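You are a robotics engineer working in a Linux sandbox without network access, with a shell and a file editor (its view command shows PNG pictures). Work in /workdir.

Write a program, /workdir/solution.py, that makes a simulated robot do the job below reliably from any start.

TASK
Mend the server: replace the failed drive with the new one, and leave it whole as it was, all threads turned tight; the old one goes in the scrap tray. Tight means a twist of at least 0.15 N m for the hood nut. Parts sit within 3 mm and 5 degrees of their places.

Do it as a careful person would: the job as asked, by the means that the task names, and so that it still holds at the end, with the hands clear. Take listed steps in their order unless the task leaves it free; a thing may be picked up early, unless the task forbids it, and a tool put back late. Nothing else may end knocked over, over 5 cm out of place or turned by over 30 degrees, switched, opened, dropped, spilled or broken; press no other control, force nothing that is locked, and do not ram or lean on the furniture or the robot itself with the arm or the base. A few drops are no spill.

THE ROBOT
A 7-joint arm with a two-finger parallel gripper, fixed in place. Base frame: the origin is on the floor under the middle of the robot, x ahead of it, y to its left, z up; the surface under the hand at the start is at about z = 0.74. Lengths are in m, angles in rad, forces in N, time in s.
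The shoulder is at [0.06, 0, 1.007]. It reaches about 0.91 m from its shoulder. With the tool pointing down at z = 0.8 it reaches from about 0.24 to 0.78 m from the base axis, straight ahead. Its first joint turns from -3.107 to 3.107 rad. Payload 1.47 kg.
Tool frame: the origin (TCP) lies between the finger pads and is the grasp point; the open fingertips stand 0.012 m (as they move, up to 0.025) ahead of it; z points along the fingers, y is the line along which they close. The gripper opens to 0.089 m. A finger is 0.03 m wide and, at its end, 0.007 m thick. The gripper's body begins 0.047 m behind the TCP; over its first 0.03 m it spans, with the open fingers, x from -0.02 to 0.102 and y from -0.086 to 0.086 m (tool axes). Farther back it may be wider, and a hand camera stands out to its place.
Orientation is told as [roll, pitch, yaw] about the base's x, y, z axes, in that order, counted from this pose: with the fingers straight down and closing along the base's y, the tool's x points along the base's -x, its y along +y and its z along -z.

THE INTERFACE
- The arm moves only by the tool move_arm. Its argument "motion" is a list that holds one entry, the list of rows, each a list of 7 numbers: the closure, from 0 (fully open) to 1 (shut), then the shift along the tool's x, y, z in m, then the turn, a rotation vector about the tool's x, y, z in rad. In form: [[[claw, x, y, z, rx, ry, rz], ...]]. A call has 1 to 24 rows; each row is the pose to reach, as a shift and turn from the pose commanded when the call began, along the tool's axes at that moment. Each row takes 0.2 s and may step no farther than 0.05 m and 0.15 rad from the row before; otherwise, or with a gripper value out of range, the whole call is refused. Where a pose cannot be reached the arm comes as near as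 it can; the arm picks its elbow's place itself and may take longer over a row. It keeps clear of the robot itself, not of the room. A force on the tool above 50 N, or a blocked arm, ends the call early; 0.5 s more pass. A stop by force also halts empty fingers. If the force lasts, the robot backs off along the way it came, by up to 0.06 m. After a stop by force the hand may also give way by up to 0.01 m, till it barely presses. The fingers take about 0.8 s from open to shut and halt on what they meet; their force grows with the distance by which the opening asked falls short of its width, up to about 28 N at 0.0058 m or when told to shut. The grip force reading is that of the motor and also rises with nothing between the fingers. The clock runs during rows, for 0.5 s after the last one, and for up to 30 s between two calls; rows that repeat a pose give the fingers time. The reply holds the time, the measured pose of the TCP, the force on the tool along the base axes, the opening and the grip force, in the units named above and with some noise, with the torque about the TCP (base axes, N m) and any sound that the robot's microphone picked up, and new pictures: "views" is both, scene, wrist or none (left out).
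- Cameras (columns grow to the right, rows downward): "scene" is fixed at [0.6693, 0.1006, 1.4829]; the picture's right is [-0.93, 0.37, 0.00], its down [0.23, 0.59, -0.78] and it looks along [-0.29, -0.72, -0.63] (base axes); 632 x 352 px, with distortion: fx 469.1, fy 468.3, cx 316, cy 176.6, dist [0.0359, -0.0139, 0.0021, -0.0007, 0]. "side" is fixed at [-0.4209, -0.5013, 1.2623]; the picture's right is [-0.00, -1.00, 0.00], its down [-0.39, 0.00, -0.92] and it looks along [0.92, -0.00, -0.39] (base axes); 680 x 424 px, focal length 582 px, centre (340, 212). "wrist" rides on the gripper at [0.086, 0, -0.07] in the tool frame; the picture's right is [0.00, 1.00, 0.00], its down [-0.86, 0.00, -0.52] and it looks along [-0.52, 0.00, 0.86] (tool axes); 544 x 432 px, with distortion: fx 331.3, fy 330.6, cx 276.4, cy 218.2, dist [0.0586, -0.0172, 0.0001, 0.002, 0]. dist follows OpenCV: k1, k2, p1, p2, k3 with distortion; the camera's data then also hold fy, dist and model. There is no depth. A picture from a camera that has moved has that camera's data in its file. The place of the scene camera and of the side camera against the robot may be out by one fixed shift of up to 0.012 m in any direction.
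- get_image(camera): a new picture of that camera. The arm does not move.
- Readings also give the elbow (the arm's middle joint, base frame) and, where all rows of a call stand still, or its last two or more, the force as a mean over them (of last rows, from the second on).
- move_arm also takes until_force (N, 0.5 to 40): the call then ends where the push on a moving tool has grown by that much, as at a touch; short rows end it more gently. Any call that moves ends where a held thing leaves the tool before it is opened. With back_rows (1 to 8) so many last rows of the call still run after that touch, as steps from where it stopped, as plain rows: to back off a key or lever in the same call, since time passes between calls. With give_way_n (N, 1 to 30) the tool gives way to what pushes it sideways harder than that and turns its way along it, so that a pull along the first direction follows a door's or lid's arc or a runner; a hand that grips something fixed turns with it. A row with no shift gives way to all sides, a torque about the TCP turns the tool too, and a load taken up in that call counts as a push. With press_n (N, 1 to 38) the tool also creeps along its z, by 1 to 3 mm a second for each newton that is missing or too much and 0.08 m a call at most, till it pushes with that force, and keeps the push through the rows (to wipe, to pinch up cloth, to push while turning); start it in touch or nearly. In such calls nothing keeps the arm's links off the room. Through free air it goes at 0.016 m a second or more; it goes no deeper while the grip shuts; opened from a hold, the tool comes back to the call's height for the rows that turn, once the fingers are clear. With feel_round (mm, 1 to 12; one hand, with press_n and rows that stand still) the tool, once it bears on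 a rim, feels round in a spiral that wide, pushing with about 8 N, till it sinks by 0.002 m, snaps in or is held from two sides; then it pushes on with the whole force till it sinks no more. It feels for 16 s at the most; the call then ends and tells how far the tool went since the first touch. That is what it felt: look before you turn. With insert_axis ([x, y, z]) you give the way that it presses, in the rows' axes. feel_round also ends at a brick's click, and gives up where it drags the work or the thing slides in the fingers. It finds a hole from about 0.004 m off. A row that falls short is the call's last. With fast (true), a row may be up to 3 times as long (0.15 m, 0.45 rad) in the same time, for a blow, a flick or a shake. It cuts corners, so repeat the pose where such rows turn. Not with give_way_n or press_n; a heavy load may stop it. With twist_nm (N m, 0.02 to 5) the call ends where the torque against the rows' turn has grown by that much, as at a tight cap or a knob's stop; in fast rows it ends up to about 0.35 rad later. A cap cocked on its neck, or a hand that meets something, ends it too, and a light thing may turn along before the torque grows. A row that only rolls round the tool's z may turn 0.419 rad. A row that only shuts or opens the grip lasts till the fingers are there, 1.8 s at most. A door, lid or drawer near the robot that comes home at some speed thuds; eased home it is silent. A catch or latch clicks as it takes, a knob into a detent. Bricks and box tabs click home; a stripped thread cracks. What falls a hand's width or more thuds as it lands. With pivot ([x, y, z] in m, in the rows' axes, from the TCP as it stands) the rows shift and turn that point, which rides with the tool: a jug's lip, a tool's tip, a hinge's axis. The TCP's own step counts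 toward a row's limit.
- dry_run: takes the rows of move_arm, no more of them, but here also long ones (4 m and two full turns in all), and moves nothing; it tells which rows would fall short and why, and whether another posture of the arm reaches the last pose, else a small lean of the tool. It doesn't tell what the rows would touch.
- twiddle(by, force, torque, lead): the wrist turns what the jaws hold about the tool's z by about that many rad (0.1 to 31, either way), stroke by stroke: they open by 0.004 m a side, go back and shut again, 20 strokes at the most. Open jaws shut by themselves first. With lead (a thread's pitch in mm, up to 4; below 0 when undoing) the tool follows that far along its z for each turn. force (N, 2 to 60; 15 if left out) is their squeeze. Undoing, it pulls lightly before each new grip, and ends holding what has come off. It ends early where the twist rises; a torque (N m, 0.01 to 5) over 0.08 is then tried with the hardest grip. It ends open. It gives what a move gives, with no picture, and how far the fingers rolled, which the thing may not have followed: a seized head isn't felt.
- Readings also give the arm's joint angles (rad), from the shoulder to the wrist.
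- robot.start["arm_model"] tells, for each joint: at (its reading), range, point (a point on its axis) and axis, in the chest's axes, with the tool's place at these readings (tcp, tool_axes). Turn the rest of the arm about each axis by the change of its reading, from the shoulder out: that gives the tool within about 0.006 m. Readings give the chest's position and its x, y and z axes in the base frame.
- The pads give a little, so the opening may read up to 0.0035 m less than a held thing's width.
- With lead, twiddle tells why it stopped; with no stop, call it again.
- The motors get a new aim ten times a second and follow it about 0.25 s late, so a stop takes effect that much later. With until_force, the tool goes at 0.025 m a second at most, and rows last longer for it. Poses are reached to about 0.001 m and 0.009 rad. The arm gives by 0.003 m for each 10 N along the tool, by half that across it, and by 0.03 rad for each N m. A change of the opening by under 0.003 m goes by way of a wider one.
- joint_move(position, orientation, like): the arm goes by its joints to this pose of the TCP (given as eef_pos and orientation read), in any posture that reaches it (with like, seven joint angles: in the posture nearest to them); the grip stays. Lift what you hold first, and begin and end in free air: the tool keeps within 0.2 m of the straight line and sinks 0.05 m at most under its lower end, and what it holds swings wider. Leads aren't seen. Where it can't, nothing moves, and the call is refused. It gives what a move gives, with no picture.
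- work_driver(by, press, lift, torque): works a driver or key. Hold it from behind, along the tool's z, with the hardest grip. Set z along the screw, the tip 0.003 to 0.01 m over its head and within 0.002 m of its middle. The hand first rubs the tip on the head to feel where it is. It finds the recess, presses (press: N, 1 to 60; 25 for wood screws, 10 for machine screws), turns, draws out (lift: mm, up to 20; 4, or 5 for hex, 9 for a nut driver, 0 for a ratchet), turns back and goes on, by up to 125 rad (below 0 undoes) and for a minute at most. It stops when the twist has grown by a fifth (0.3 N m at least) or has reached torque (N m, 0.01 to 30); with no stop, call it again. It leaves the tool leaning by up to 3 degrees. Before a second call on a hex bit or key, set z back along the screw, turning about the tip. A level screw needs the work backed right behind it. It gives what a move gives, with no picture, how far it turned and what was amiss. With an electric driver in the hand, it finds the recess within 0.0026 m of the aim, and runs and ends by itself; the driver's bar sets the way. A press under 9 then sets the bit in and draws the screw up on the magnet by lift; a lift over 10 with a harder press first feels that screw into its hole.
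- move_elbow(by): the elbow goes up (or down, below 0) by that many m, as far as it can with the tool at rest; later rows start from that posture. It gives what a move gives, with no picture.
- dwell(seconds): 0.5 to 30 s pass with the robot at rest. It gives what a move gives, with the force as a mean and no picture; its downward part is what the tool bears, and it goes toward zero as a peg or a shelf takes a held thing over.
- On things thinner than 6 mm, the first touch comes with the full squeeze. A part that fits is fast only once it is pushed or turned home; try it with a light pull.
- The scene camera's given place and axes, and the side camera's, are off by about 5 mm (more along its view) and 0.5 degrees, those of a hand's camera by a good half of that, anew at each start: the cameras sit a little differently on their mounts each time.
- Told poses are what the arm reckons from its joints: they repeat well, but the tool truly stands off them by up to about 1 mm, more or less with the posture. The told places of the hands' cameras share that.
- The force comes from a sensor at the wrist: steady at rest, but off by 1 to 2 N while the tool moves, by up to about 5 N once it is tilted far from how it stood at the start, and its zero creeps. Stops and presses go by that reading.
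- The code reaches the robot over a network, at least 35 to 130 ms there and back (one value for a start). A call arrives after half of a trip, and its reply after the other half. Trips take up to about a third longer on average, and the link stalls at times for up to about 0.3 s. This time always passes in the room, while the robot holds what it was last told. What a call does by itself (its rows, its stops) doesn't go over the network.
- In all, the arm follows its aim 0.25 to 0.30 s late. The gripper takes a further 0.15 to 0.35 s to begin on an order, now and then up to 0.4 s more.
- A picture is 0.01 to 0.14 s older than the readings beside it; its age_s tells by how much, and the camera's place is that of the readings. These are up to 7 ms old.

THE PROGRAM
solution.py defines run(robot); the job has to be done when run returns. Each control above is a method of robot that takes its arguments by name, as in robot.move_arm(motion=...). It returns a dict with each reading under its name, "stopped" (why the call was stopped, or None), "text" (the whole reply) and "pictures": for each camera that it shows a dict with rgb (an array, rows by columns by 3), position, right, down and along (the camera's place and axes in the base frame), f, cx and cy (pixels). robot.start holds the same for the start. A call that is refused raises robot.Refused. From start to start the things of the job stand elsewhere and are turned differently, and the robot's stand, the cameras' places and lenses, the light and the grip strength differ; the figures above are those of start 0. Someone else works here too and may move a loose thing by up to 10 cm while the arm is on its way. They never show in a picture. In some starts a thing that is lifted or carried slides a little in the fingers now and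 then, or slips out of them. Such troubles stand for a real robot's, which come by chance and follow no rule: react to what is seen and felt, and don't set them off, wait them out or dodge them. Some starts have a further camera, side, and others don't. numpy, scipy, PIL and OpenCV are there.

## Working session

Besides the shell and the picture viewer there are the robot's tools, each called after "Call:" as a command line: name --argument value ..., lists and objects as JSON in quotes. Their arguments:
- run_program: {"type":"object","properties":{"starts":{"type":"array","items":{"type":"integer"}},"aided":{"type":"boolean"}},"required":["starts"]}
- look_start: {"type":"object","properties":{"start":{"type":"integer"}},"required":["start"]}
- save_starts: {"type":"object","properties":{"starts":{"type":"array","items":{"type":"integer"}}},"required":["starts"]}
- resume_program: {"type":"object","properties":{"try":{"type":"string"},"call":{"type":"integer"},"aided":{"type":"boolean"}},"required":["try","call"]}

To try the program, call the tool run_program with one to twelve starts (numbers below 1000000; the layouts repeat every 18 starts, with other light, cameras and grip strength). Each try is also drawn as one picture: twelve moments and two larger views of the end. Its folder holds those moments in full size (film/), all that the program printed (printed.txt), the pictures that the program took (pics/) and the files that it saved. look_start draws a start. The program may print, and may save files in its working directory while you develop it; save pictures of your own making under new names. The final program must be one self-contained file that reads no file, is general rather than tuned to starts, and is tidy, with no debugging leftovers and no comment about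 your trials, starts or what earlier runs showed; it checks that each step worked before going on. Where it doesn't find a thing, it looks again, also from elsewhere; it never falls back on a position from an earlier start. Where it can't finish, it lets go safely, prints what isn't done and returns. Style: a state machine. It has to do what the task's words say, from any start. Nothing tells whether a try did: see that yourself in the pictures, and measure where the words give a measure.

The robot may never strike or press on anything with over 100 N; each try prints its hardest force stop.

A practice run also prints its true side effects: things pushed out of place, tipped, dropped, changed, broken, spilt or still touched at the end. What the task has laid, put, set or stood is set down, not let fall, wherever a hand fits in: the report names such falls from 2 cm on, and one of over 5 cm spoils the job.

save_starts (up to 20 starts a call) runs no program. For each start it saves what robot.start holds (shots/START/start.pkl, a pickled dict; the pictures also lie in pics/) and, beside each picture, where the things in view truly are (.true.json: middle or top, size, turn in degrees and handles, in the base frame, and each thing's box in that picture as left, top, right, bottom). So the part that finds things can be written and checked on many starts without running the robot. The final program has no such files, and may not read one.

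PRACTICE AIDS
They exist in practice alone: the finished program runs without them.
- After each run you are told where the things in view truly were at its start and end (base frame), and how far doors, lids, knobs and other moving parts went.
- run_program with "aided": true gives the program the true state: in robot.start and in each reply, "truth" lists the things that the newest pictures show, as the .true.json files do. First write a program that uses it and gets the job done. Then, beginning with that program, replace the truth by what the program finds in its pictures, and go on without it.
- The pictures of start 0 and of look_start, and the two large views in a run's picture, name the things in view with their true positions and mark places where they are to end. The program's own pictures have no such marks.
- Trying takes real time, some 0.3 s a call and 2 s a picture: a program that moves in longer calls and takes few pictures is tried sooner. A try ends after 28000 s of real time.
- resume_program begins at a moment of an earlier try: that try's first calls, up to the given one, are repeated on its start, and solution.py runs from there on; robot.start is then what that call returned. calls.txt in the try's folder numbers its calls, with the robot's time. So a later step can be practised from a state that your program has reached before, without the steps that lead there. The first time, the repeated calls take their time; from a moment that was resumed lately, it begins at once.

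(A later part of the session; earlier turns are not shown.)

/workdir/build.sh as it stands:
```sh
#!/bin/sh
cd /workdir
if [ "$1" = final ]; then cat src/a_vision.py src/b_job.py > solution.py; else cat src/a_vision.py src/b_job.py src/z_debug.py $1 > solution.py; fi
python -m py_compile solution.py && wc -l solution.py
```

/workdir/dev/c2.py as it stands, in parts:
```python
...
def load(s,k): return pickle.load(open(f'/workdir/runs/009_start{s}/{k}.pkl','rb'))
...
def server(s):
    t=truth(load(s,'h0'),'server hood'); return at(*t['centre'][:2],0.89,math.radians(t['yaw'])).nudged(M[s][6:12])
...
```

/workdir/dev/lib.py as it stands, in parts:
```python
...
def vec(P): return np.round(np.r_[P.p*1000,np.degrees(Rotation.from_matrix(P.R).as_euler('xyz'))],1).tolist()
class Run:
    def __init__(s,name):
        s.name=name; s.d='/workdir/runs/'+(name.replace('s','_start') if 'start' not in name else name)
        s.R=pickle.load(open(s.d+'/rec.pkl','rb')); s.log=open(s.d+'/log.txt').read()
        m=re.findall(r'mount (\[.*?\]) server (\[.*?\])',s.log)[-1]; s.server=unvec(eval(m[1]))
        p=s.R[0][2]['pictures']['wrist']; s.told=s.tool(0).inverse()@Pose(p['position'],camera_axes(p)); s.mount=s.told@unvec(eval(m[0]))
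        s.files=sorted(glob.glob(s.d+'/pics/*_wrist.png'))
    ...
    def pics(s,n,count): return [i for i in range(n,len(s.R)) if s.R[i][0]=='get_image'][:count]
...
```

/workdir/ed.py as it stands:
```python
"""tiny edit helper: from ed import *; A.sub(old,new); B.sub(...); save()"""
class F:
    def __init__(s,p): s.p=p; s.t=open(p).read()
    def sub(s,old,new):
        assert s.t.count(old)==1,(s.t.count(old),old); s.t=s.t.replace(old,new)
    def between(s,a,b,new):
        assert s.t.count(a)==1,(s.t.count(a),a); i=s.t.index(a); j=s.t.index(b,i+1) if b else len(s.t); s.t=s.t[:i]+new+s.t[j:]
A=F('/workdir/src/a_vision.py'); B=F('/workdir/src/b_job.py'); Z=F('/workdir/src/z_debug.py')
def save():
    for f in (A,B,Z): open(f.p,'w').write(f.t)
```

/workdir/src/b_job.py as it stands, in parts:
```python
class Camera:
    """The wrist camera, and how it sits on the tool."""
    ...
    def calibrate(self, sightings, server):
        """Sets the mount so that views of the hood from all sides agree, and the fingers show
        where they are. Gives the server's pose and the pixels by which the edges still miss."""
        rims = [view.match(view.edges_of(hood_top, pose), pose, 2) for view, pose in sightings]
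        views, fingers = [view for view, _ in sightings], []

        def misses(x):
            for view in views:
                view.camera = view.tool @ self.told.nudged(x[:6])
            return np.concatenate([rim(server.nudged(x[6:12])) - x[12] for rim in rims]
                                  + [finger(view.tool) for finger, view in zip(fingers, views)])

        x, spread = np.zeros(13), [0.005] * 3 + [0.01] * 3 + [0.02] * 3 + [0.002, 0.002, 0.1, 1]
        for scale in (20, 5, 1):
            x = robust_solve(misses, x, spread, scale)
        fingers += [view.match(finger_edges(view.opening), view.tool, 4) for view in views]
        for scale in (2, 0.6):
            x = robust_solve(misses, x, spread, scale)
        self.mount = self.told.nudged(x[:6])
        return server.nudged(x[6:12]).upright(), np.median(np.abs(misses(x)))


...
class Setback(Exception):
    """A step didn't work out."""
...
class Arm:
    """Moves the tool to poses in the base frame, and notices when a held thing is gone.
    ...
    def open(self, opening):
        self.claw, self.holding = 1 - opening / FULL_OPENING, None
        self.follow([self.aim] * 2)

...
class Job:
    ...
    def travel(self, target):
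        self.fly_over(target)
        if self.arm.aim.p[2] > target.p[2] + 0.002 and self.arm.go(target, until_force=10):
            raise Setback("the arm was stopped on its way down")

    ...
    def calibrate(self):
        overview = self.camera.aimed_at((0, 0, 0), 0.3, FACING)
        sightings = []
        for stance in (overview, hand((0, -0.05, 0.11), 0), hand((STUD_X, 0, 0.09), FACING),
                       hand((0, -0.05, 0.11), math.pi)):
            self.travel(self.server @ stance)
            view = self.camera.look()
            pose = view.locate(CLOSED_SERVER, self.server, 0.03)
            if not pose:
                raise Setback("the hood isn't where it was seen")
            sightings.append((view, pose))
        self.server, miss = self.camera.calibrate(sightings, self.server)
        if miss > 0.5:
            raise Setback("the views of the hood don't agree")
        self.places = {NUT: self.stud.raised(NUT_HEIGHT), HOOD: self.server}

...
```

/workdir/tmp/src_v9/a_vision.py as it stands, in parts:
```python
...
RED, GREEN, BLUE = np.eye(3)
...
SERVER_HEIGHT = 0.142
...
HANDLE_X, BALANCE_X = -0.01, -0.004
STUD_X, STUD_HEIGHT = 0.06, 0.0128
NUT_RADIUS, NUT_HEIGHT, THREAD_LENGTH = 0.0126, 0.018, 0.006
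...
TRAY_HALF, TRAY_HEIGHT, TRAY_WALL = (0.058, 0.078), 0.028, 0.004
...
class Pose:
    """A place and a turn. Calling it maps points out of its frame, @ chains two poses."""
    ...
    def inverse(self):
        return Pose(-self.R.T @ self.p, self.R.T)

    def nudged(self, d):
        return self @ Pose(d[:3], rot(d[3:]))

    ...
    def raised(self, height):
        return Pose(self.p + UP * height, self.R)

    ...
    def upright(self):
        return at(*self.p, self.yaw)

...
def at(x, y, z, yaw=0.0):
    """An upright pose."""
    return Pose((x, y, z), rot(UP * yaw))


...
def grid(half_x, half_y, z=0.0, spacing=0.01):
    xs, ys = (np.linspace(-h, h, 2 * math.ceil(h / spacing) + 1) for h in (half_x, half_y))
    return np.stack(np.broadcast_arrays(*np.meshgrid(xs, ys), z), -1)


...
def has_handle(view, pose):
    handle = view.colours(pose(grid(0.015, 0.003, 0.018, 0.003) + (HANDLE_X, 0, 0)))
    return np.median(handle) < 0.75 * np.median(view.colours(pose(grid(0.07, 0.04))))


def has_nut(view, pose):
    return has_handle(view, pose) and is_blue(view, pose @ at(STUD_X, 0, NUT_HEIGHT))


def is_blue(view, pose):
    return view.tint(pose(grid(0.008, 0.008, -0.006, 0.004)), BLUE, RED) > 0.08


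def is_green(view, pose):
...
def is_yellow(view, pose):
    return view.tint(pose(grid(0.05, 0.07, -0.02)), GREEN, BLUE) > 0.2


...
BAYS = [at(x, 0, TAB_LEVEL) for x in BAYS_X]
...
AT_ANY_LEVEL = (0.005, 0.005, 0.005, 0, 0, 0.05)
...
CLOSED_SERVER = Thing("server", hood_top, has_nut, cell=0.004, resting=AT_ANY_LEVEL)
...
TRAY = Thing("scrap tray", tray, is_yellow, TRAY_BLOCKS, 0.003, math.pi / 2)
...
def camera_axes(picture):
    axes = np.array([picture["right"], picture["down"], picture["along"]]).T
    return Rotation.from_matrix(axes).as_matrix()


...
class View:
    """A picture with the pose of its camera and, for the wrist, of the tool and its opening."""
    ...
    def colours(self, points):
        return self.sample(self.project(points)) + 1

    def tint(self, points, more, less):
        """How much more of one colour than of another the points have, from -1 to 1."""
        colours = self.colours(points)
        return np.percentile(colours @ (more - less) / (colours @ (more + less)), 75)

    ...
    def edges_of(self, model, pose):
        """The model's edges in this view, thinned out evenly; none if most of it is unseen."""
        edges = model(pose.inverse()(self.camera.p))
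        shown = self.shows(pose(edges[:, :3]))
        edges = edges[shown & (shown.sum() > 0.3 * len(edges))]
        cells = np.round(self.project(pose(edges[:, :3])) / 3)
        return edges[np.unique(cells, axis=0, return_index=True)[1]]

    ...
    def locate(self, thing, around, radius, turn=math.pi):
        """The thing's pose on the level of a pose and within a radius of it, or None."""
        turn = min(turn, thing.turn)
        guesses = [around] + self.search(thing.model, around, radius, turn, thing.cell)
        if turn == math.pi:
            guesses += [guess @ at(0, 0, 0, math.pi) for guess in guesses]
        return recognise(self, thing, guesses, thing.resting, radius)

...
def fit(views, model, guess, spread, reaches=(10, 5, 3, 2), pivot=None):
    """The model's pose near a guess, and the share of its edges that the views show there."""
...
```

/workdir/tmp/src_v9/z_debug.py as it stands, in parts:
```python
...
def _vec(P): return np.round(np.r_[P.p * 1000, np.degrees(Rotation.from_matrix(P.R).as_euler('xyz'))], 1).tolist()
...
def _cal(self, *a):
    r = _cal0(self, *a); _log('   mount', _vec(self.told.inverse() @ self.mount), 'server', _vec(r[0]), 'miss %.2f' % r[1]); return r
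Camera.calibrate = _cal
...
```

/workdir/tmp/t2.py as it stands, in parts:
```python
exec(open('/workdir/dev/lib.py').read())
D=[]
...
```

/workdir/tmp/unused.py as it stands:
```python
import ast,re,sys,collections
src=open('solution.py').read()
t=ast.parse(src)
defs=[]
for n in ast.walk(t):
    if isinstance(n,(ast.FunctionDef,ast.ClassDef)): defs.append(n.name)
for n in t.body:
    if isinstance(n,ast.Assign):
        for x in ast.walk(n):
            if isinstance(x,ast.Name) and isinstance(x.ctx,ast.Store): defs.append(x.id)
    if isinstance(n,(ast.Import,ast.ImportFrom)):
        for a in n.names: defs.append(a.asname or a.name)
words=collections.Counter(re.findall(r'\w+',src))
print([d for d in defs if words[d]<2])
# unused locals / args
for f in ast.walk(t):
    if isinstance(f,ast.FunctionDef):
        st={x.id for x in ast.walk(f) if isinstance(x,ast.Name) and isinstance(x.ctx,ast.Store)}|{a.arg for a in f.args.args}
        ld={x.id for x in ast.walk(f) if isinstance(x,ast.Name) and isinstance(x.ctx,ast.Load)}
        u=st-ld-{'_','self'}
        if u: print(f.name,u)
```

```bash
cd /workdir; cat runs/052_start502/pics/005_wrist.json | tr -d '\n ' | cut -c1-700; echo; cat > tmp/t5.py <<'E'
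import json,sys
exec(open('dev/lib.py').read())
st=pickle.load(open('shots/502/start.pkl','rb'))
class Rb: start=st
arm=Arm(Rb); cam=Camera(Rb,arm)
def view(n):
    p=json.load(open(f'runs/052_start502/pics/{n:03d}_wrist.json')); p['rgb']=cv2.imread(f'runs/052_start502/pics/{n:03d}_wrist.png')[...,::-1]
    tool=Pose(p['position'],camera_axes(p))@cam.told.inverse(); return View(p,tool@cam.mount,tool,0.0889)
S=view(3).locate(CLOSED_SERVER,at(0.406,-0.335,0.89),0.3); print(vec(S))
sg=[]
for n in (5,8,10,13):
    v=view(n); P=v.locate(CLOSED_SERVER,S,0.03); print(vec(P),fit([v],hood_top,P,AT_ANY_LEVEL)[1],len(v.edges_of(hood_top,P))); sg.append((v,P))
rs=robust_solve
def robust_solve(res,x,spread,scale):
    x=rs(res,x,spread,scale)
    if len(x)==13: print(scale,np.round(x*1000,1).tolist(),np.median(np.abs(res(x))).round(2))
    return x
print(cam.calibrate(sg,S)[1])
E
python tmp/t5.py
```

```text
{"position":[0.3895,-0.3164,1.198],"right":[-0.7033,-0.711,0.0015],"down":[-0.7078,0.7003,0.0926],"along":[-0.0669,0.064,-0.9957],"f":331.3,"cx":276.4,"cy":218.2,"fy":330.6,"dist":[0.0586,-0.0172,0.0001,0.002,0],"model":"radial","age_s":0.116}

[405.5, -332.4, 894.6, 0.0, 0.0, 45.0]
[405.8, -332.4, 894.3, 0.0, 0.0, -135.0] 1.0 197
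[405.0, -335.0, 895.1, 0.0, 0.0, 45.0] 0.9545454545454546 242
[407.0, -333.8, 895.0, 0.0, 0.0, -134.9] 1.0 233
[408.6, -335.6, 895.0, 0.0, 0.0, 45.1] 1.0 243
20 [3.1, -21.5, 32.0, 2.5, -10.1, 16.0, -2.1, -4.5, -43.2, 2.7, -0.4, -17.6, 2743.7] 0.82
5 [1.6, -1.2, -0.6, -1.7, -0.3, -0.7, -1.1, -2.9, 0.7, -0.9, -0.1, 1.7, -71.0] 0.3
1 [1.6, -1.2, -0.6, -1.8, -0.2, -0.7, -1.1, -2.9, 0.7, -0.8, -0.1, 1.7, -72.4] 0.29
2 [1.2, -1.1, -2.2, -4.4, 2.4, -7.4, -0.7, -3.2, 1.5, 1.5, -0.4, 8.8, 516.9] 0.4
0.6 [1.2, -1.1, -1.6, -3.2, 2.4, -6.0, -0.8, -3.1, 1.2, 0.3, -0.1, 7.4, 260.3] 0.38
0.3820941737517825
```

```bash
cd /workdir; ls shots | wc -l; ls shots | tr '\n' ' '; cat > tmp/t6.py <<'E'
import json,sys
exec(open('dev/lib.py').read())
seen={}
for d in sorted(glob.glob('runs/0[2-5]*_start*')):
    s=int(d.split('start')[1]); fs=sorted(glob.glob(d+'/pics/*_wrist.png'))
    if len(fs)>12 and open(d+'/calls.txt').readline().split()[-1]=='joint_move' and int(d[5:8])>=23: seen[s]=fs
print(len(seen))
rows=[]
for s,fs in seen.items():
    f=fs[2]; p=json.load(open(f[:-3]+'json')); p['rgb']=cv2.imread(f)[...,::-1]; v=View(p)
    c=v.camera.p+v.camera.R@np.array([0,-0.17*0.3,0.3]); P=at(*c[:2],0.89,math.radians(-135))
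    P,sh=fit([v],hood_top,P,AT_ANY_LEVEL)
    if sh<0.8: print('skip',s,sh); continue
    g=grid(0.008,0.008,-0.006,0.004)
    hood=np.median(v.colours(P(grid(0.07,0.04))).reshape(-1,3),0)
    board=np.median(v.colours(P(grid(0.05,0.04,-0.142)+(-0.22,0,0))).reshape(-1,3),0)
    rows.append((v.tint((P@at(-STUD_X,0,NUT_HEIGHT))(g),BLUE,RED),v.tint((P@at(STUD_X,0,NUT_HEIGHT))(g),BLUE,RED),s,*hood,*board))
rows=np.array(sorted(rows)); np.set_printoptions(precision=3,suppress=True,linewidth=150); print(rows[:4]); print(rows[-8:]); print(rows.mean(0),rows.std(0))
print('log r/g, b/g, g of hood',np.percentile(np.c_[np.log(rows[:,3]/rows[:,4]),np.log(rows[:,5]/rows[:,4]),rows[:,4]],[0,5,50,95,100],axis=0))
pickle.dump((seen,rows),open('tmp/casts.pkl','wb'))
E
python tmp/t6.py
```

```text
19
0 1 10 11 12 13 14 15 16 17 2 3 4 5 502 6 7 8 9 106
skip 204 0.13857677902621723
[[ -0.067   0.306 402.    180.608 170.563 158.    130.469 101.625  73.125]
 [ -0.061   0.315 510.    187.062 176.312 166.338 143.61  112.342  82.422]
 [ -0.059   0.345 511.    161.875 154.375 144.262 128.703 101.031  73.007]
 [ -0.056   0.313  66.    152.892 142.781 136.492 103.555  80.125  59.297]]
[[  0.062   0.45  508.    147.48  159.996 167.07  108.703  99.357  80.773]
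 [  0.069   0.411 505.    193.93  207.75  223.    135.498 121.75  103.239]
 [  0.071   0.422  84.    161.396 175.276 185.641 110.937 100.937  84.132]
 [  0.071   0.457 305.    153.875 167.031 178.656 119.719 108.34   91.527]
 [  0.073   0.469  61.    136.139 149.719 157.5   104.906  96.334  79.062]
 [  0.074   0.448 301.    137.32  147.781 159.75  101.     90.607  76.688]
 [  0.075   0.446 216.    135.984 149.188 158.    100.781  92.104  76.688]
 [  0.083   0.429 502.    148.141 161.    175.342 106.449  96.754  83.   ]]
[  0.012   0.385 222.229 162.071 164.534 166.417 119.562 101.148  79.794] [  0.033   0.033 157.841  16.025  16.806  18.516  11.953  10.596   9.398]
log r/g, b/g, g of hood [[ -0.095  -0.077 126.25 ]
 [ -0.08   -0.056 142.156]
 [ -0.016   0.016 161.768]
 [  0.051   0.058 191.86 ]
 [  0.068   0.085 227.562]]
```

```bash
cd /workdir; cat > tmp/t7.py <<'E'
import json,sys
exec(open('dev/lib.py').read())
seen,_=pickle.load(open('tmp/casts.pkl','rb'))
from collections import defaultdict
M=defaultdict(list)
def load(f):
    p=json.load(open(f[:-3]+'json')); p['rgb']=cv2.imread(f)[...,::-1]; return View(p)
tabg=grid(0.004, 0.014, 0, 0.002) + (0, 0.004, 0)
for s,fs in seen.items():
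    v=load(fs[2]); c=v.camera.p+v.camera.R@np.array([0,-0.17*0.3,0.3]); P=at(*c[:2],0.89,math.radians(-135))
    P,sh=fit([v],hood_top,P,AT_ANY_LEVEL)
    if sh<0.8: continue
    for f in fs[2:6]:
        v=load(f); Q,sh=fit([v],hood_top,P,AT_ANY_LEVEL)
        if sh>0.7:
            M['handle ratio'].append((np.median(v.colours(Q(grid(0.015, 0.003, 0.018, 0.003) + (HANDLE_X, 0, 0))))/np.median(v.colours(Q(grid(0.07, 0.04)))),s))
            plain=v.tint(Q(grid(0.07,0.04)),BLUE,RED); g=grid(0.008,0.008,-0.006,0.004)
            M['nut-plain'].append((v.tint((Q@at(STUD_X,0,NUT_HEIGHT))(g),BLUE,RED)-plain,s)); M['other-plain'].append((v.tint((Q@at(-STUD_X,0,NUT_HEIGHT))(g),BLUE,RED)-plain,s))
    v=load(fs[2]); M['board yellow'].append((v.tint(P(grid(0.05,0.04,-0.142)+(-0.22,0,0)),GREEN,BLUE),s))
    n=0
    for f in fs[6:]:
        p=json.load(open(f[:-3]+'json')); cam=Pose(p['position'],camera_axes(p)); loc=cam.inverse()(P.p)
        if np.linalg.norm(loc-(0,-0.17*0.22,0.22))<0.02:
            v=load(f); Q,sh=fit([v],open_server,P,AT_ANY_LEVEL)
            if sh<0.6: continue
            M['open share'].append((sh,s))
            t=sorted(v.tint((Q@b)(tabg),RED,GREEN) for b in BAYS); g=sorted(v.tint((Q@b)(tabg),GREEN,RED) for b in BAYS)
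            if n==0: M['red'].append((t[-1],s)); M['green'].append((g[1],s)); M['green on red'].append((g[0],s))
            n+=1
    for f in fs[6:9]:
        v=load(f); T=v.locate(TRAY,P@at(0.27,0,TRAY_HEIGHT-SERVER_HEIGHT),0.12)
        if T: M['tray yellow'].append((v.tint(T(grid(0.05, 0.07, -0.02)), GREEN, BLUE),s)); break
for k,v in M.items():
    v=sorted(v); print(k,len(v),[(round(float(a),2),s) for a,s in v[:3]],'median %.2f'%v[len(v)//2][0],[(round(float(a),2),s) for a,s in v[-3:]])
E
timeout 550 python tmp/t7.py
```

```text
handle ratio 410 [(0.27, 84), (0.27, 66), (0.28, 303)] median 0.34 [(0.46, 505), (0.47, 206), (0.47, 209)]
nut-plain 410 [(0.33, 209), (0.33, 63), (0.34, 207)] median 0.41 [(0.59, 311), (0.61, 216), (0.61, 66)]
other-plain 410 [(-0.01, 505), (-0.0, 80), (-0.0, 81)] median -0.00 [(0.0, 58), (0.0, 64), (0.01, 63)]
board yellow 105 [(0.08, 502), (0.08, 505), (0.09, 301)] median 0.12 [(0.17, 76), (0.17, 511), (0.17, 402)]
open share 176 [(0.81, 306), (0.82, 58), (0.82, 90)] median 0.96 [(1.0, 62), (1.0, 409), (1.0, 506)]
red 88 [(0.37, 209), (0.38, 505), (0.38, 86)] median 0.41 [(0.45, 403), (0.45, 411), (0.46, 66)]
green 88 [(0.22, 403), (0.23, 69), (0.23, 402)] median 0.26 [(0.3, 216), (0.3, 305), (0.3, 508)]
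green on red 88 [(-0.25, 57), (-0.24, 402), (-0.24, 75)] median -0.19 [(-0.13, 54), (-0.13, 507), (-0.13, 505)]
tray yellow 105 [(0.33, 301), (0.34, 71), (0.35, 84)] median 0.39 [(0.49, 404), (0.5, 206), (0.52, 62)]
```

```bash
cd /workdir; grep -h "miss [0-9]" runs/0[345]*/log.txt | sed 's/.*miss //' | sort -n | uniq -c | tr '\n' ';'; cat > tmp/e2.py <<'E'
from ed import *
A.sub('''def has_nut(view, pose):
    return has_handle(view, pose) and is_blue(view, pose @ at(STUD_X, 0, NUT_HEIGHT))


def is_blue(view, pose):
    return view.tint(pose(grid(0.008, 0.008, -0.006, 0.004)), BLUE, RED) > 0.08
''','''def has_nut(view, pose):
    plain = view.tint(pose(grid(0.07, 0.04)), BLUE, RED)
    return has_handle(view, pose) and is_blue(view, pose @ at(STUD_X, 0, NUT_HEIGHT), plain)


def is_blue(view, pose, plain=0.0):
    return view.tint(pose(grid(0.008, 0.008, -0.006, 0.004)), BLUE, RED) > plain + 0.08
''')
A.sub("GREEN, BLUE) > 0.2\n","GREEN, BLUE) > 0.23\n")
B.sub('''        where they are. Gives the server's pose and the pixels by which the edges still miss."""''',
'''        where they are. Gives the server's pose, or None if the views can't be made to agree."""''')
B.sub('''        self.mount = self.told.nudged(x[:6])
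        return server.nudged(x[6:12]).upright(), np.median(np.abs(misses(x)))
''','''        if np.mean(np.abs(misses(x)) < 1) < 0.8:
            return None
        self.mount = self.told.nudged(x[:6])
        return server.nudged(x[6:12]).upright()
''')
B.sub('''            self.travel(self.server @ stance)
''','''            self.travel(self.server @ stance.raised(0.01 * self.setbacks["calibrate"]))
''')
B.sub('''        self.server, miss = self.camera.calibrate(sightings, self.server)
        if miss > 0.5:
            raise Setback("the views of the hood don't agree")
''','''        self.server = self.camera.calibrate(sightings, self.server)
        if not self.server:
            raise Setback("the views of the hood don't agree")
''')
Z.sub("""'server', _vec(r[0]), 'miss %.2f' % r[1]); return r""","""'server', r and _vec(r)); return r""")
save()
E
PYTHONPATH=. python tmp/e2.py; sed -i 's/^print(cam.calibrate.*/print(vec(cam.calibrate(sg,S)))/' tmp/t5.py; python tmp/t5.py
cat > tmp/t8.py <<'E'
import json,sys
exec(open('dev/lib.py').read())
out=[]
for f in sorted(glob.glob('runs/0[345]*/rec.pkl')):
    try: r=Run(f.split('/')[1])
    except Exception: continue
    if r.R[1][0]!='joint_move': continue
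    r.mount=r.told; ns=r.pics(1,5)
    S=r.view(ns[0]).locate(CLOSED_SERVER,at(*r.server.p[:2],0.89),0.1)
    sg=[(v,v.locate(CLOSED_SERVER,S,0.03)) for v in map(r.view,ns[1:])] if S else [(0,None)]
    if any(p is None for v,p in sg): print(f,'none'); continue
    cam=Camera.__new__(Camera); cam.told=cam.mount=r.told; last=[]
    if 'rs' not in globals(): rs=robust_solve
    def robust_solve(res,x,spread,scale):
        x=rs(res,x,spread,scale)
        if len(x)==13: last.append(np.mean(np.abs(res(x))<1))
        return x
    P=cam.calibrate(sg,S); out.append((round(last[-1],3),P and round(1000*np.linalg.norm(P.p-r.server.p),2)))
out.sort(); print(len(out),out[:6],max(o[1] for o in out))
E
timeout 500 python tmp/t8.py
```

```text
      9 0.07;     20 0.08;     23 0.09;     18 0.10;     10 0.11;      6 0.12;      2 0.13;      1 0.16;[405.5, -332.4, 894.6, 0.0, 0.0, -135.0]
[405.8, -332.4, 894.3, 0.0, 0.0, -135.0] 1.0 197
[405.0, -335.0, 895.1, 0.0, 0.0, -135.0] 0.9545454545454546 242
[407.0, -333.8, 895.0, 0.0, 0.0, -134.9] 1.0 233
[408.6, -335.6, 895.0, 0.0, 0.0, -134.9] 1.0 243
20 [1.5, -3.3, 3.1, -0.5, -0.3, 1.9, 1.2, 3.1, -4.3, 0.9, 0.3, -0.6, 230.1] 0.1
5 [1.5, -3.3, 3.1, -0.5, -0.3, 1.9, 1.2, 3.1, -4.3, 0.9, 0.3, -0.6, 230.6] 0.1
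1 [1.5, -3.4, 3.2, -0.7, -0.3, 2.0, 1.2, 3.1, -4.4, 0.8, 0.5, -0.6, 230.8] 0.09
2 [1.9, -4.2, 3.7, -2.9, -2.0, 0.9, 1.2, 3.1, -5.0, -0.8, 1.3, -0.4, 299.0] 0.12
0.6 [1.7, -4.2, 3.9, -2.8, -1.2, 0.9, 1.2, 3.1, -5.1, -0.5, 0.9, 0.0, 224.4] 0.11
[406.8, -335.5, 889.4, 0.0, 0.0, -135.0]
89 [(np.float64(0.948), np.float64(0.06)), (np.float64(0.954), np.float64(0.04)), (np.float64(0.957), np.float64(0.05)), (np.float64(0.961), np.float64(0.04)), (np.float64(0.961), np.float64(0.05)), (np.float64(0.962), np.float64(0.04))] 0.08
```

```bash
cd /workdir; cat > tmp/t9.py <<'E'
import json,sys
exec(open('dev/lib.py').read())
seen,_=pickle.load(open('tmp/casts.pkl','rb'))
level=at(0,0,0.89); res=Counter()
def old(view,pose): return has_handle(view, pose) and is_blue(view, pose @ at(STUD_X, 0, NUT_HEIGHT))
for s,fs in list(seen.items())[::2]:
    p=json.load(open(fs[2][:-3]+'json')); cam=Pose(p['position'],camera_axes(p)); c=cam((0,-0.051,0.3))
    row=[]
    for chk in (old,has_nut):
        CLOSED_SERVER.check=chk; r=[]
        for n in ('scene','side'):
            f=fs[0].replace('wrist',n)
            try: p=json.load(open(f[:-3]+'json'))
            except FileNotFoundError: continue
            p['rgb']=cv2.imread(f)[...,::-1]; P=View(p).locate(CLOSED_SERVER,level,0.8)
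            r.append('-' if not P else 'ok' if np.linalg.norm((P.p-c)[:2])<0.1 else 'far')
        row.append(r[0]+'/'+(r[1] if len(r)>1 else ''))
    res[tuple(row)]+=1
print(res)
E
timeout 560 python tmp/t9.py
```

```text
Traceback (most recent call last):
  File "/workdir/tmp/t9.py", line 17, in <module>
    row.append(r[0]+'/'+(r[1] if len(r)>1 else ''))
               ~^^^
IndexError: list index out of range
```

```bash
cd /workdir; for f in runs/0[345]*/log.txt; do awk -v f=$f '/^==/{st=$2} /pop/{print f, st, substr($0,1,230)}' $f; done | grep -v "pull_old_drive" | cut -c6-270 | tail -20; grep -l "come loose" runs/*/printed.txt
```

```text
031_start216/log.txt press_drives 135 move 13 {'until_force': 10} 426.9 [0.3858, -0.496, 0.9087] [-0.003, -0.003, 2.362] F [0.3, 0.1, 0.4] w 0.0 J [-0.6, 0.5, -0.4, -0.4] heard: pop; stopped in row 11: FORCE
031_start217/log.txt insert_new_drive 116 move 2  391.2 [0.4372, -0.5045, 0.8947] [0.0, 0.358, 2.358] F [0.23, 0.53, -0.12] w 0.0136 J [-0.6, 0.4, -0.4, -0.4] heard: pop, pop
031_start221/log.txt insert_new_drive 116 move 2  391.4 [0.4379, -0.5047, 0.895] [0.005, 0.349, 2.365] F [-0.15, -0.34, -0.22] w 0.0136 J [-0.6, 0.4, -0.4, -0.4] heard: pop, pop
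031_start223/log.txt press_drives 129 move 13 {'until_force': 10} 411.2 [0.4631, -0.3489, 0.9092] [0.002, -0.004, 2.354] F [-0.7, 0.2, 0.5] w 0.0 J [-1.1, 0.3, 0.4, 0.2] heard: pop; stopped in row 11: FORCE
032_start204/log.txt  30 move 14 {'until_force': 4} 455.6 [0.4994, -0.4553, 0.9088] [0.0, 0.002, 2.358] F [0.6, 0.1, 0.7] w 0.0 J [-0.6, 0.6, -0.4, -0.1] heard: pop; stopped in row 8: FORCE
034_start52/log.txt insert_new_drive 117 move 2  392.8 [0.4016, -0.3281, 0.8984] [-0.005, 0.344, 2.355] F [0.64, 0.38, -1.34] w 0.0137 J [-1.3, -0.1, 0.5, -0.1] heard: pop
036_start72/log.txt scrap_old_drive 84 move 4  324.5 [0.3706, -0.5086, 1.0621] [0.003, -0.253, -2.639] F [0.2, -0.3, 0.2] w 0.0464 J [-0.7, 0.5, -0.4, -1.5] heard: pop, pop
036_start74/log.txt insert_new_drive 154 move 2  455.6 [0.2962, -0.4333, 0.8992] [0.0, 0.346, 2.351] F [-0.1, 0.12, -0.73] w 0.0136 J [-1.1, -0.0, 0.0, -0.5] heard: pop, pop
036_start76/log.txt insert_new_drive 121 move 2  396.3 [0.4014, -0.3989, 0.8985] [0.002, 0.349, 2.36] F [-0.31, -0.38, -0.41] w 0.0137 J [-0.6, 0.1, -0.3, -0.2] heard: pop, pop
037_start80/log.txt park_hood 60 move 5  267.6 [0.5252, -0.2978, 1.0071] [0.003, 0.002, 0.78] F [-0.3, 0.0, -0.7] w 0.0205 J [-0.4, 0.3, -0.2, 1.8] heard: pop
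037_start83/log.txt park_hood 60 move 4  271.5 [0.5768, -0.3254, 1.0066] [0.0, 0.002, 0.787] F [-0.5, 0.0, 0.1] w 0.0205 J [-0.3, 0.5, -0.3, 1.7] heard: pop
037_start83/log.txt lift_hood 83 move 5  320.2 [0.5225, -0.3534, 0.9089] [-0.588, 0.426, 0.728] F [0.9, 0.1, -3.0] w 0.014 J [-0.5, 0.2, -0.1, 2.6] heard: pop
041_start78/log.txt park_hood 61 move 6  270.4 [0.6116, -0.3408, 1.0096] [0.0, 0.002, 0.785] F [0.1, -1.3, 0.2] w 0.0204 J [-0.4, 0.7, -0.3, 1.7] heard: pop, thud
042_start81/log.txt park_hood 61 move 6  283.9 [0.612, -0.3418, 1.0058] [-0.001, 0.0, 0.785] F [-0.3, -0.1, -0.4] w 0.0204 J [-0.4, 0.7, -0.3, 1.7] heard: pop
043_start91/log.txt insert_new_drive 144 move 2  455.2 [0.4365, -0.5038, 0.8982] [-0.001, 0.356, 2.354] F [0.0, -1.0, -0.68] w 0.0136 J [-1.1, 0.4, 0.1, -0.2] heard: pop, pop
043_start92/log.txt scrap_old_drive 90 move 5  331.7 [0.2327, -0.4615, 1.0617] [0.004, -0.201, -2.73] F [-0.3, 0.4, -0.1] w 0.0464 J [0.9, -0.1, -2.0, -1.4] heard: pop, pop
043_start95/log.txt insert_new_drive 282 move 2  767.3 [0.4369, -0.5051, 0.8992] [0.002, 0.351, 2.354] F [1.27, 0.28, -1.05] w 0.0137 J [-1.4, 0.4, 0.5, 0.0] heard: pop, pop
044_start95/log.txt insert_new_drive 128 move 2  425.6 [0.4367, -0.5039, 0.8983] [-0.001, 0.349, 2.354] F [0.42, -0.29, -1.31] w 0.0137 J [-1.0, 0.4, 0.0, -0.2] heard: pop, pop
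051_start405/log.txt insert_new_drive 126 move 2  428.1 [0.4722, -0.4695, 0.899] [0.003, 0.342, 2.37] F [0.37, -0.27, 0.08] w 0.0137 J [-0.6, 0.4, -0.2, -0.2] heard: pop
051_start408/log.txt insert_new_drive 125 move 2  407.1 [0.401, -0.4689, 0.8987] [0.004, 0.347, 2.365] F [0.56, -0.52, -0.15] w 0.0135 J [-0.6, 0.3, -0.4, -0.4] heard: pop, pop
runs/031_start216/printed.txt
runs/031_start223/printed.txt
runs/052_start503/printed.txt
runs/052_start508/printed.txt
```

```bash
cd /workdir; for r in 031_start216 031_start223 051_start405 051_start400; do echo $r; awk '/^== insert_new/{on=1} /^== fetch_hood/{on=0} on && (/^==/ || /heard/ || /SETB/ || /until_force.: (7|10)/){print substr($0,1,200)}' runs/$r/log.txt | sed -E "s/\[[-0-9., ]*\] F/F/; s/J \[[-0-9., ]*\]//"; done; sed -i "s/row.append(r\[0\].*/row.append('\/'.join(r))/; s/f=fs\[0\].replace('wrist',n)/f=fs[0].replace('wrist',n); f=(glob.glob(f[:f.rindex('\/')]+'\/*'+n+'.png')+[f])[0]/" tmp/t9.py; timeout 500 python tmp/t9.py
```

```text
031_start216
== insert_new_drive
111 move 3 {'until_force': 10} 379.3 [0.4013, -0.4695, 1.017] F [0.4, -0.4, -1.5] w 0.0099  
115 move 16 {'until_force': 12} 391.3 [0.4014, -0.4695, 0.895] F [0.5, -0.1, 0.6] w 0.0099  heard: snap; stopped in row 15: FORCE
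== press_drives
120 move 2 {'until_force': 10} 398.6 [0.4478, -0.4343, 0.9383] F [0.5, -0.8, 0.0] w 0.0  
123 move 13 {'until_force': 10} 404.4 [0.4482, -0.4344, 0.9087] F [0.1, -0.1, 0.5] w 0.0  stopped in row 11: FORCE
127 move 13 {'until_force': 10} 411.9 [0.427, -0.4551, 0.9087] F [-0.1, -0.5, 0.7] w 0.0  stopped in row 11: FORCE
131 move 13 {'until_force': 10} 419.3 [0.407, -0.4751, 0.9086] F [-0.3, 0.1, 0.3] w 0.0  stopped in row 11: FORCE
135 move 13 {'until_force': 10} 426.9 [0.3858, -0.496, 0.9087] F [0.3, 0.1, 0.4] w 0.0  heard: pop; stopped in row 11: FORCE
!! SETBACK press_drives a drive has come loose
== fetch_new_drive
== press_drives
143 move 2 {'until_force': 10} 437.3 [0.448, -0.435, 0.9385] F [0.3, -0.6, -0.1] w 0.0  
146 move 13 {'until_force': 10} 443.4 [0.4482, -0.4348, 0.9087] F [0.3, -0.1, 0.2] w 0.0  stopped in row 11: FORCE
150 move 14 {'until_force': 10} 451.2 [0.4272, -0.4546, 0.9086] F [0.0, -0.2, 0.2] w 0.0  stopped in row 12: FORCE
154 move 13 {'until_force': 10} 458.9 [0.4073, -0.4762, 0.9087] F [-0.1, 0.4, 0.5] w 0.0  stopped in row 11: FORCE
158 move 13 {'until_force': 10} 466.3 [0.3867, -0.4955, 0.9088] F [-0.2, -0.1, 0.7] w 0.0  heard: snap; stopped in row 11: FORCE
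031_start223
== insert_new_drive
113 move 3 {'until_force': 10} 378.2 [0.4368, -0.3637, 1.0186] F [-0.7, 0.2, -2.0] w 0.0099  
117 move 16 {'until_force': 12} 390.3 [0.4365, -0.3638, 0.8962] F [-1.0, 0.1, 0.2] w 0.0099  heard: snap; stopped in row 15: FORCE
== press_drives
122 move 2 {'until_force': 10} 397.9 [0.4839, -0.3284, 0.9394] F [0.0, -0.2, -0.1] w 0.0  
125 move 13 {'until_force': 10} 403.8 [0.4837, -0.3286, 0.9094] F [-0.8, 0.0, 0.1] w 0.0  stopped in row 11: FORCE
129 move 13 {'until_force': 10} 411.2 [0.4631, -0.3489, 0.9092] F [-0.7, 0.2, 0.5] w 0.0  heard: pop; stopped in row 11: FORCE
133 move 13 {'until_force': 10} 418.7 [0.443, -0.3703, 0.9091] F [-0.2, 0.4, 0.8] w 0.0  stopped in row 11: FORCE
137 move 13 {'until_force': 10} 426.0 [0.4224, -0.3903, 0.9093] F [-0.2, 0.5, 0.8] w 0.0  stopped in row 11: FORCE
!! SETBACK press_drives a drive has come loose
== fetch_new_drive
== press_drives
145 move 2 {'until_force': 10} 436.4 [0.4831, -0.3285, 0.9387] F [-0.4, -0.1, 0.1] w 0.0  
148 move 14 {'until_force': 10} 442.3 [0.4834, -0.3285, 0.9093] F [-0.7, 0.4, 1.2] w 0.0  stopped in row 12: FORCE
152 move 13 {'until_force': 10} 449.6 [0.4635, -0.3493, 0.9094] F [-0.5, 0.2, 0.4] w 0.0  heard: snap; stopped in row 11: FORCE
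156 move 13 {'until_force': 10} 457.0 [0.4428, -0.3695, 0.9095] F [-0.7, 0.0, 0.8] w 0.0  stopped in row 11: FORCE
160 move 14 {'until_force': 10} 464.5 [0.4223, -0.3904, 0.909] F [-1.2, 0.2, 1.1] w 0.0  stopped in row 12: FORCE
051_start405
== insert_new_drive
120 move 3 {'until_force': 10} 411.1 [0.472, -0.4697, 1.0174] F [0.3, 0.0, -1.2] w 0.0101  
126 move 2  428.1 [0.4722, -0.4695, 0.899] F [0.37, -0.27, 0.08] w 0.0137  heard: pop
== press_drives
130 move 2 {'until_force': 10} 434.1 [0.5185, -0.4334, 0.938] F [0.4, 0.3, 1.3] w 0.0  
133 move 13 {'until_force': 7} 439.8 [0.5183, -0.4334, 0.9081] F [0.1, 0.4, 1.7] w 0.0  stopped in row 9: FORCE
137 move 13 {'until_force': 7} 447.4 [0.4981, -0.4546, 0.9081] F [0.3, 0.2, 1.7] w 0.0  heard: snap; stopped in row 9: FORCE
141 move 13 {'until_force': 7} 454.9 [0.4774, -0.475, 0.9084] F [-0.1, 0.6, 1.7] w 0.0  heard: snap; stopped in row 10: FORCE
145 move 13 {'until_force': 7} 462.2 [0.4571, -0.4955, 0.9084] F [0.3, 0.0, 1.7] w 0.0  stopped in row 9: FORCE
051_start400
== insert_new_drive
122 move 3 {'until_force': 10} 393.0 [0.4018, -0.3988, 1.0171] F [0.2, 0.7, -1.8] w 0.0099  
== press_drives
130 move 2 {'until_force': 10} 408.9 [0.4486, -0.3633, 0.9383] F [0.3, 0.1, -0.1] w 0.0  
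133 move 13 {'until_force': 7} 414.6 [0.4489, -0.3635, 0.9085] F [-0.3, 0.5, 0.7] w 0.0  stopped in row 9: FORCE
137 move 14 {'until_force': 7} 421.8 [0.428, -0.3836, 0.9084] F [0.0, 0.0, 0.2] w 0.0  stopped in row 10: FORCE
141 move 13 {'until_force': 7} 428.4 [0.4075, -0.4048, 0.9083] F [-0.1, 0.2, 0.7] w 0.0  heard: snap; stopped in row 7: FORCE
145 move 13 {'until_force': 7} 435.6 [0.3872, -0.4251, 0.9084] F [0.1, 0.3, 0.2] w 0.0  stopped in row 10: FORCE
Counter({('ok/ok', 'ok/ok'): 50, ('ok/-', 'ok/-'): 2, ('', ''): 1})
```

```bash
cd /workdir; cat > tmp/t10.py <<'E'
import pickle,glob,collections
C=collections.Counter()
for f in sorted(glob.glob('runs/0[345]*/rec.pkl')):
    if int(f[5:8])<34: continue
    d=f[:-8]; pr=open(d+'/printed.txt').read()
    if 'Job done' not in pr: continue
    R=pickle.load(open(f,'rb'))
    if R[1][0]!='joint_move': continue
    h=' '.join(r.get('heard','') for n,kw,r in R)
    b=h.count('snap')-h.count('pop'); C[b]+=1
    if b: print(d,b,[(i,r['heard']) for i,(n,kw,r) in enumerate(R) if 'pop' in r.get('heard','') or 'snap' in r.get('heard','')])
print(C)
E
python tmp/t10.py
```

```text
Counter({0: 27})
```

```bash
cd /workdir; ./build.sh final; awk 'length>100' solution.py; python tmp/unused.py; cp solution.py tmp/final_v10.py; cp -r src tmp/src_v10; md5sum solution.py
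```

```text
1739 solution.py
['__call__', '__matmul__']
stud_tip {'eye'}
any_colour {'view', 'pose'}
search {'score'}
5c1b314382fb9188ab26d3cab62a4b11  solution.py
```

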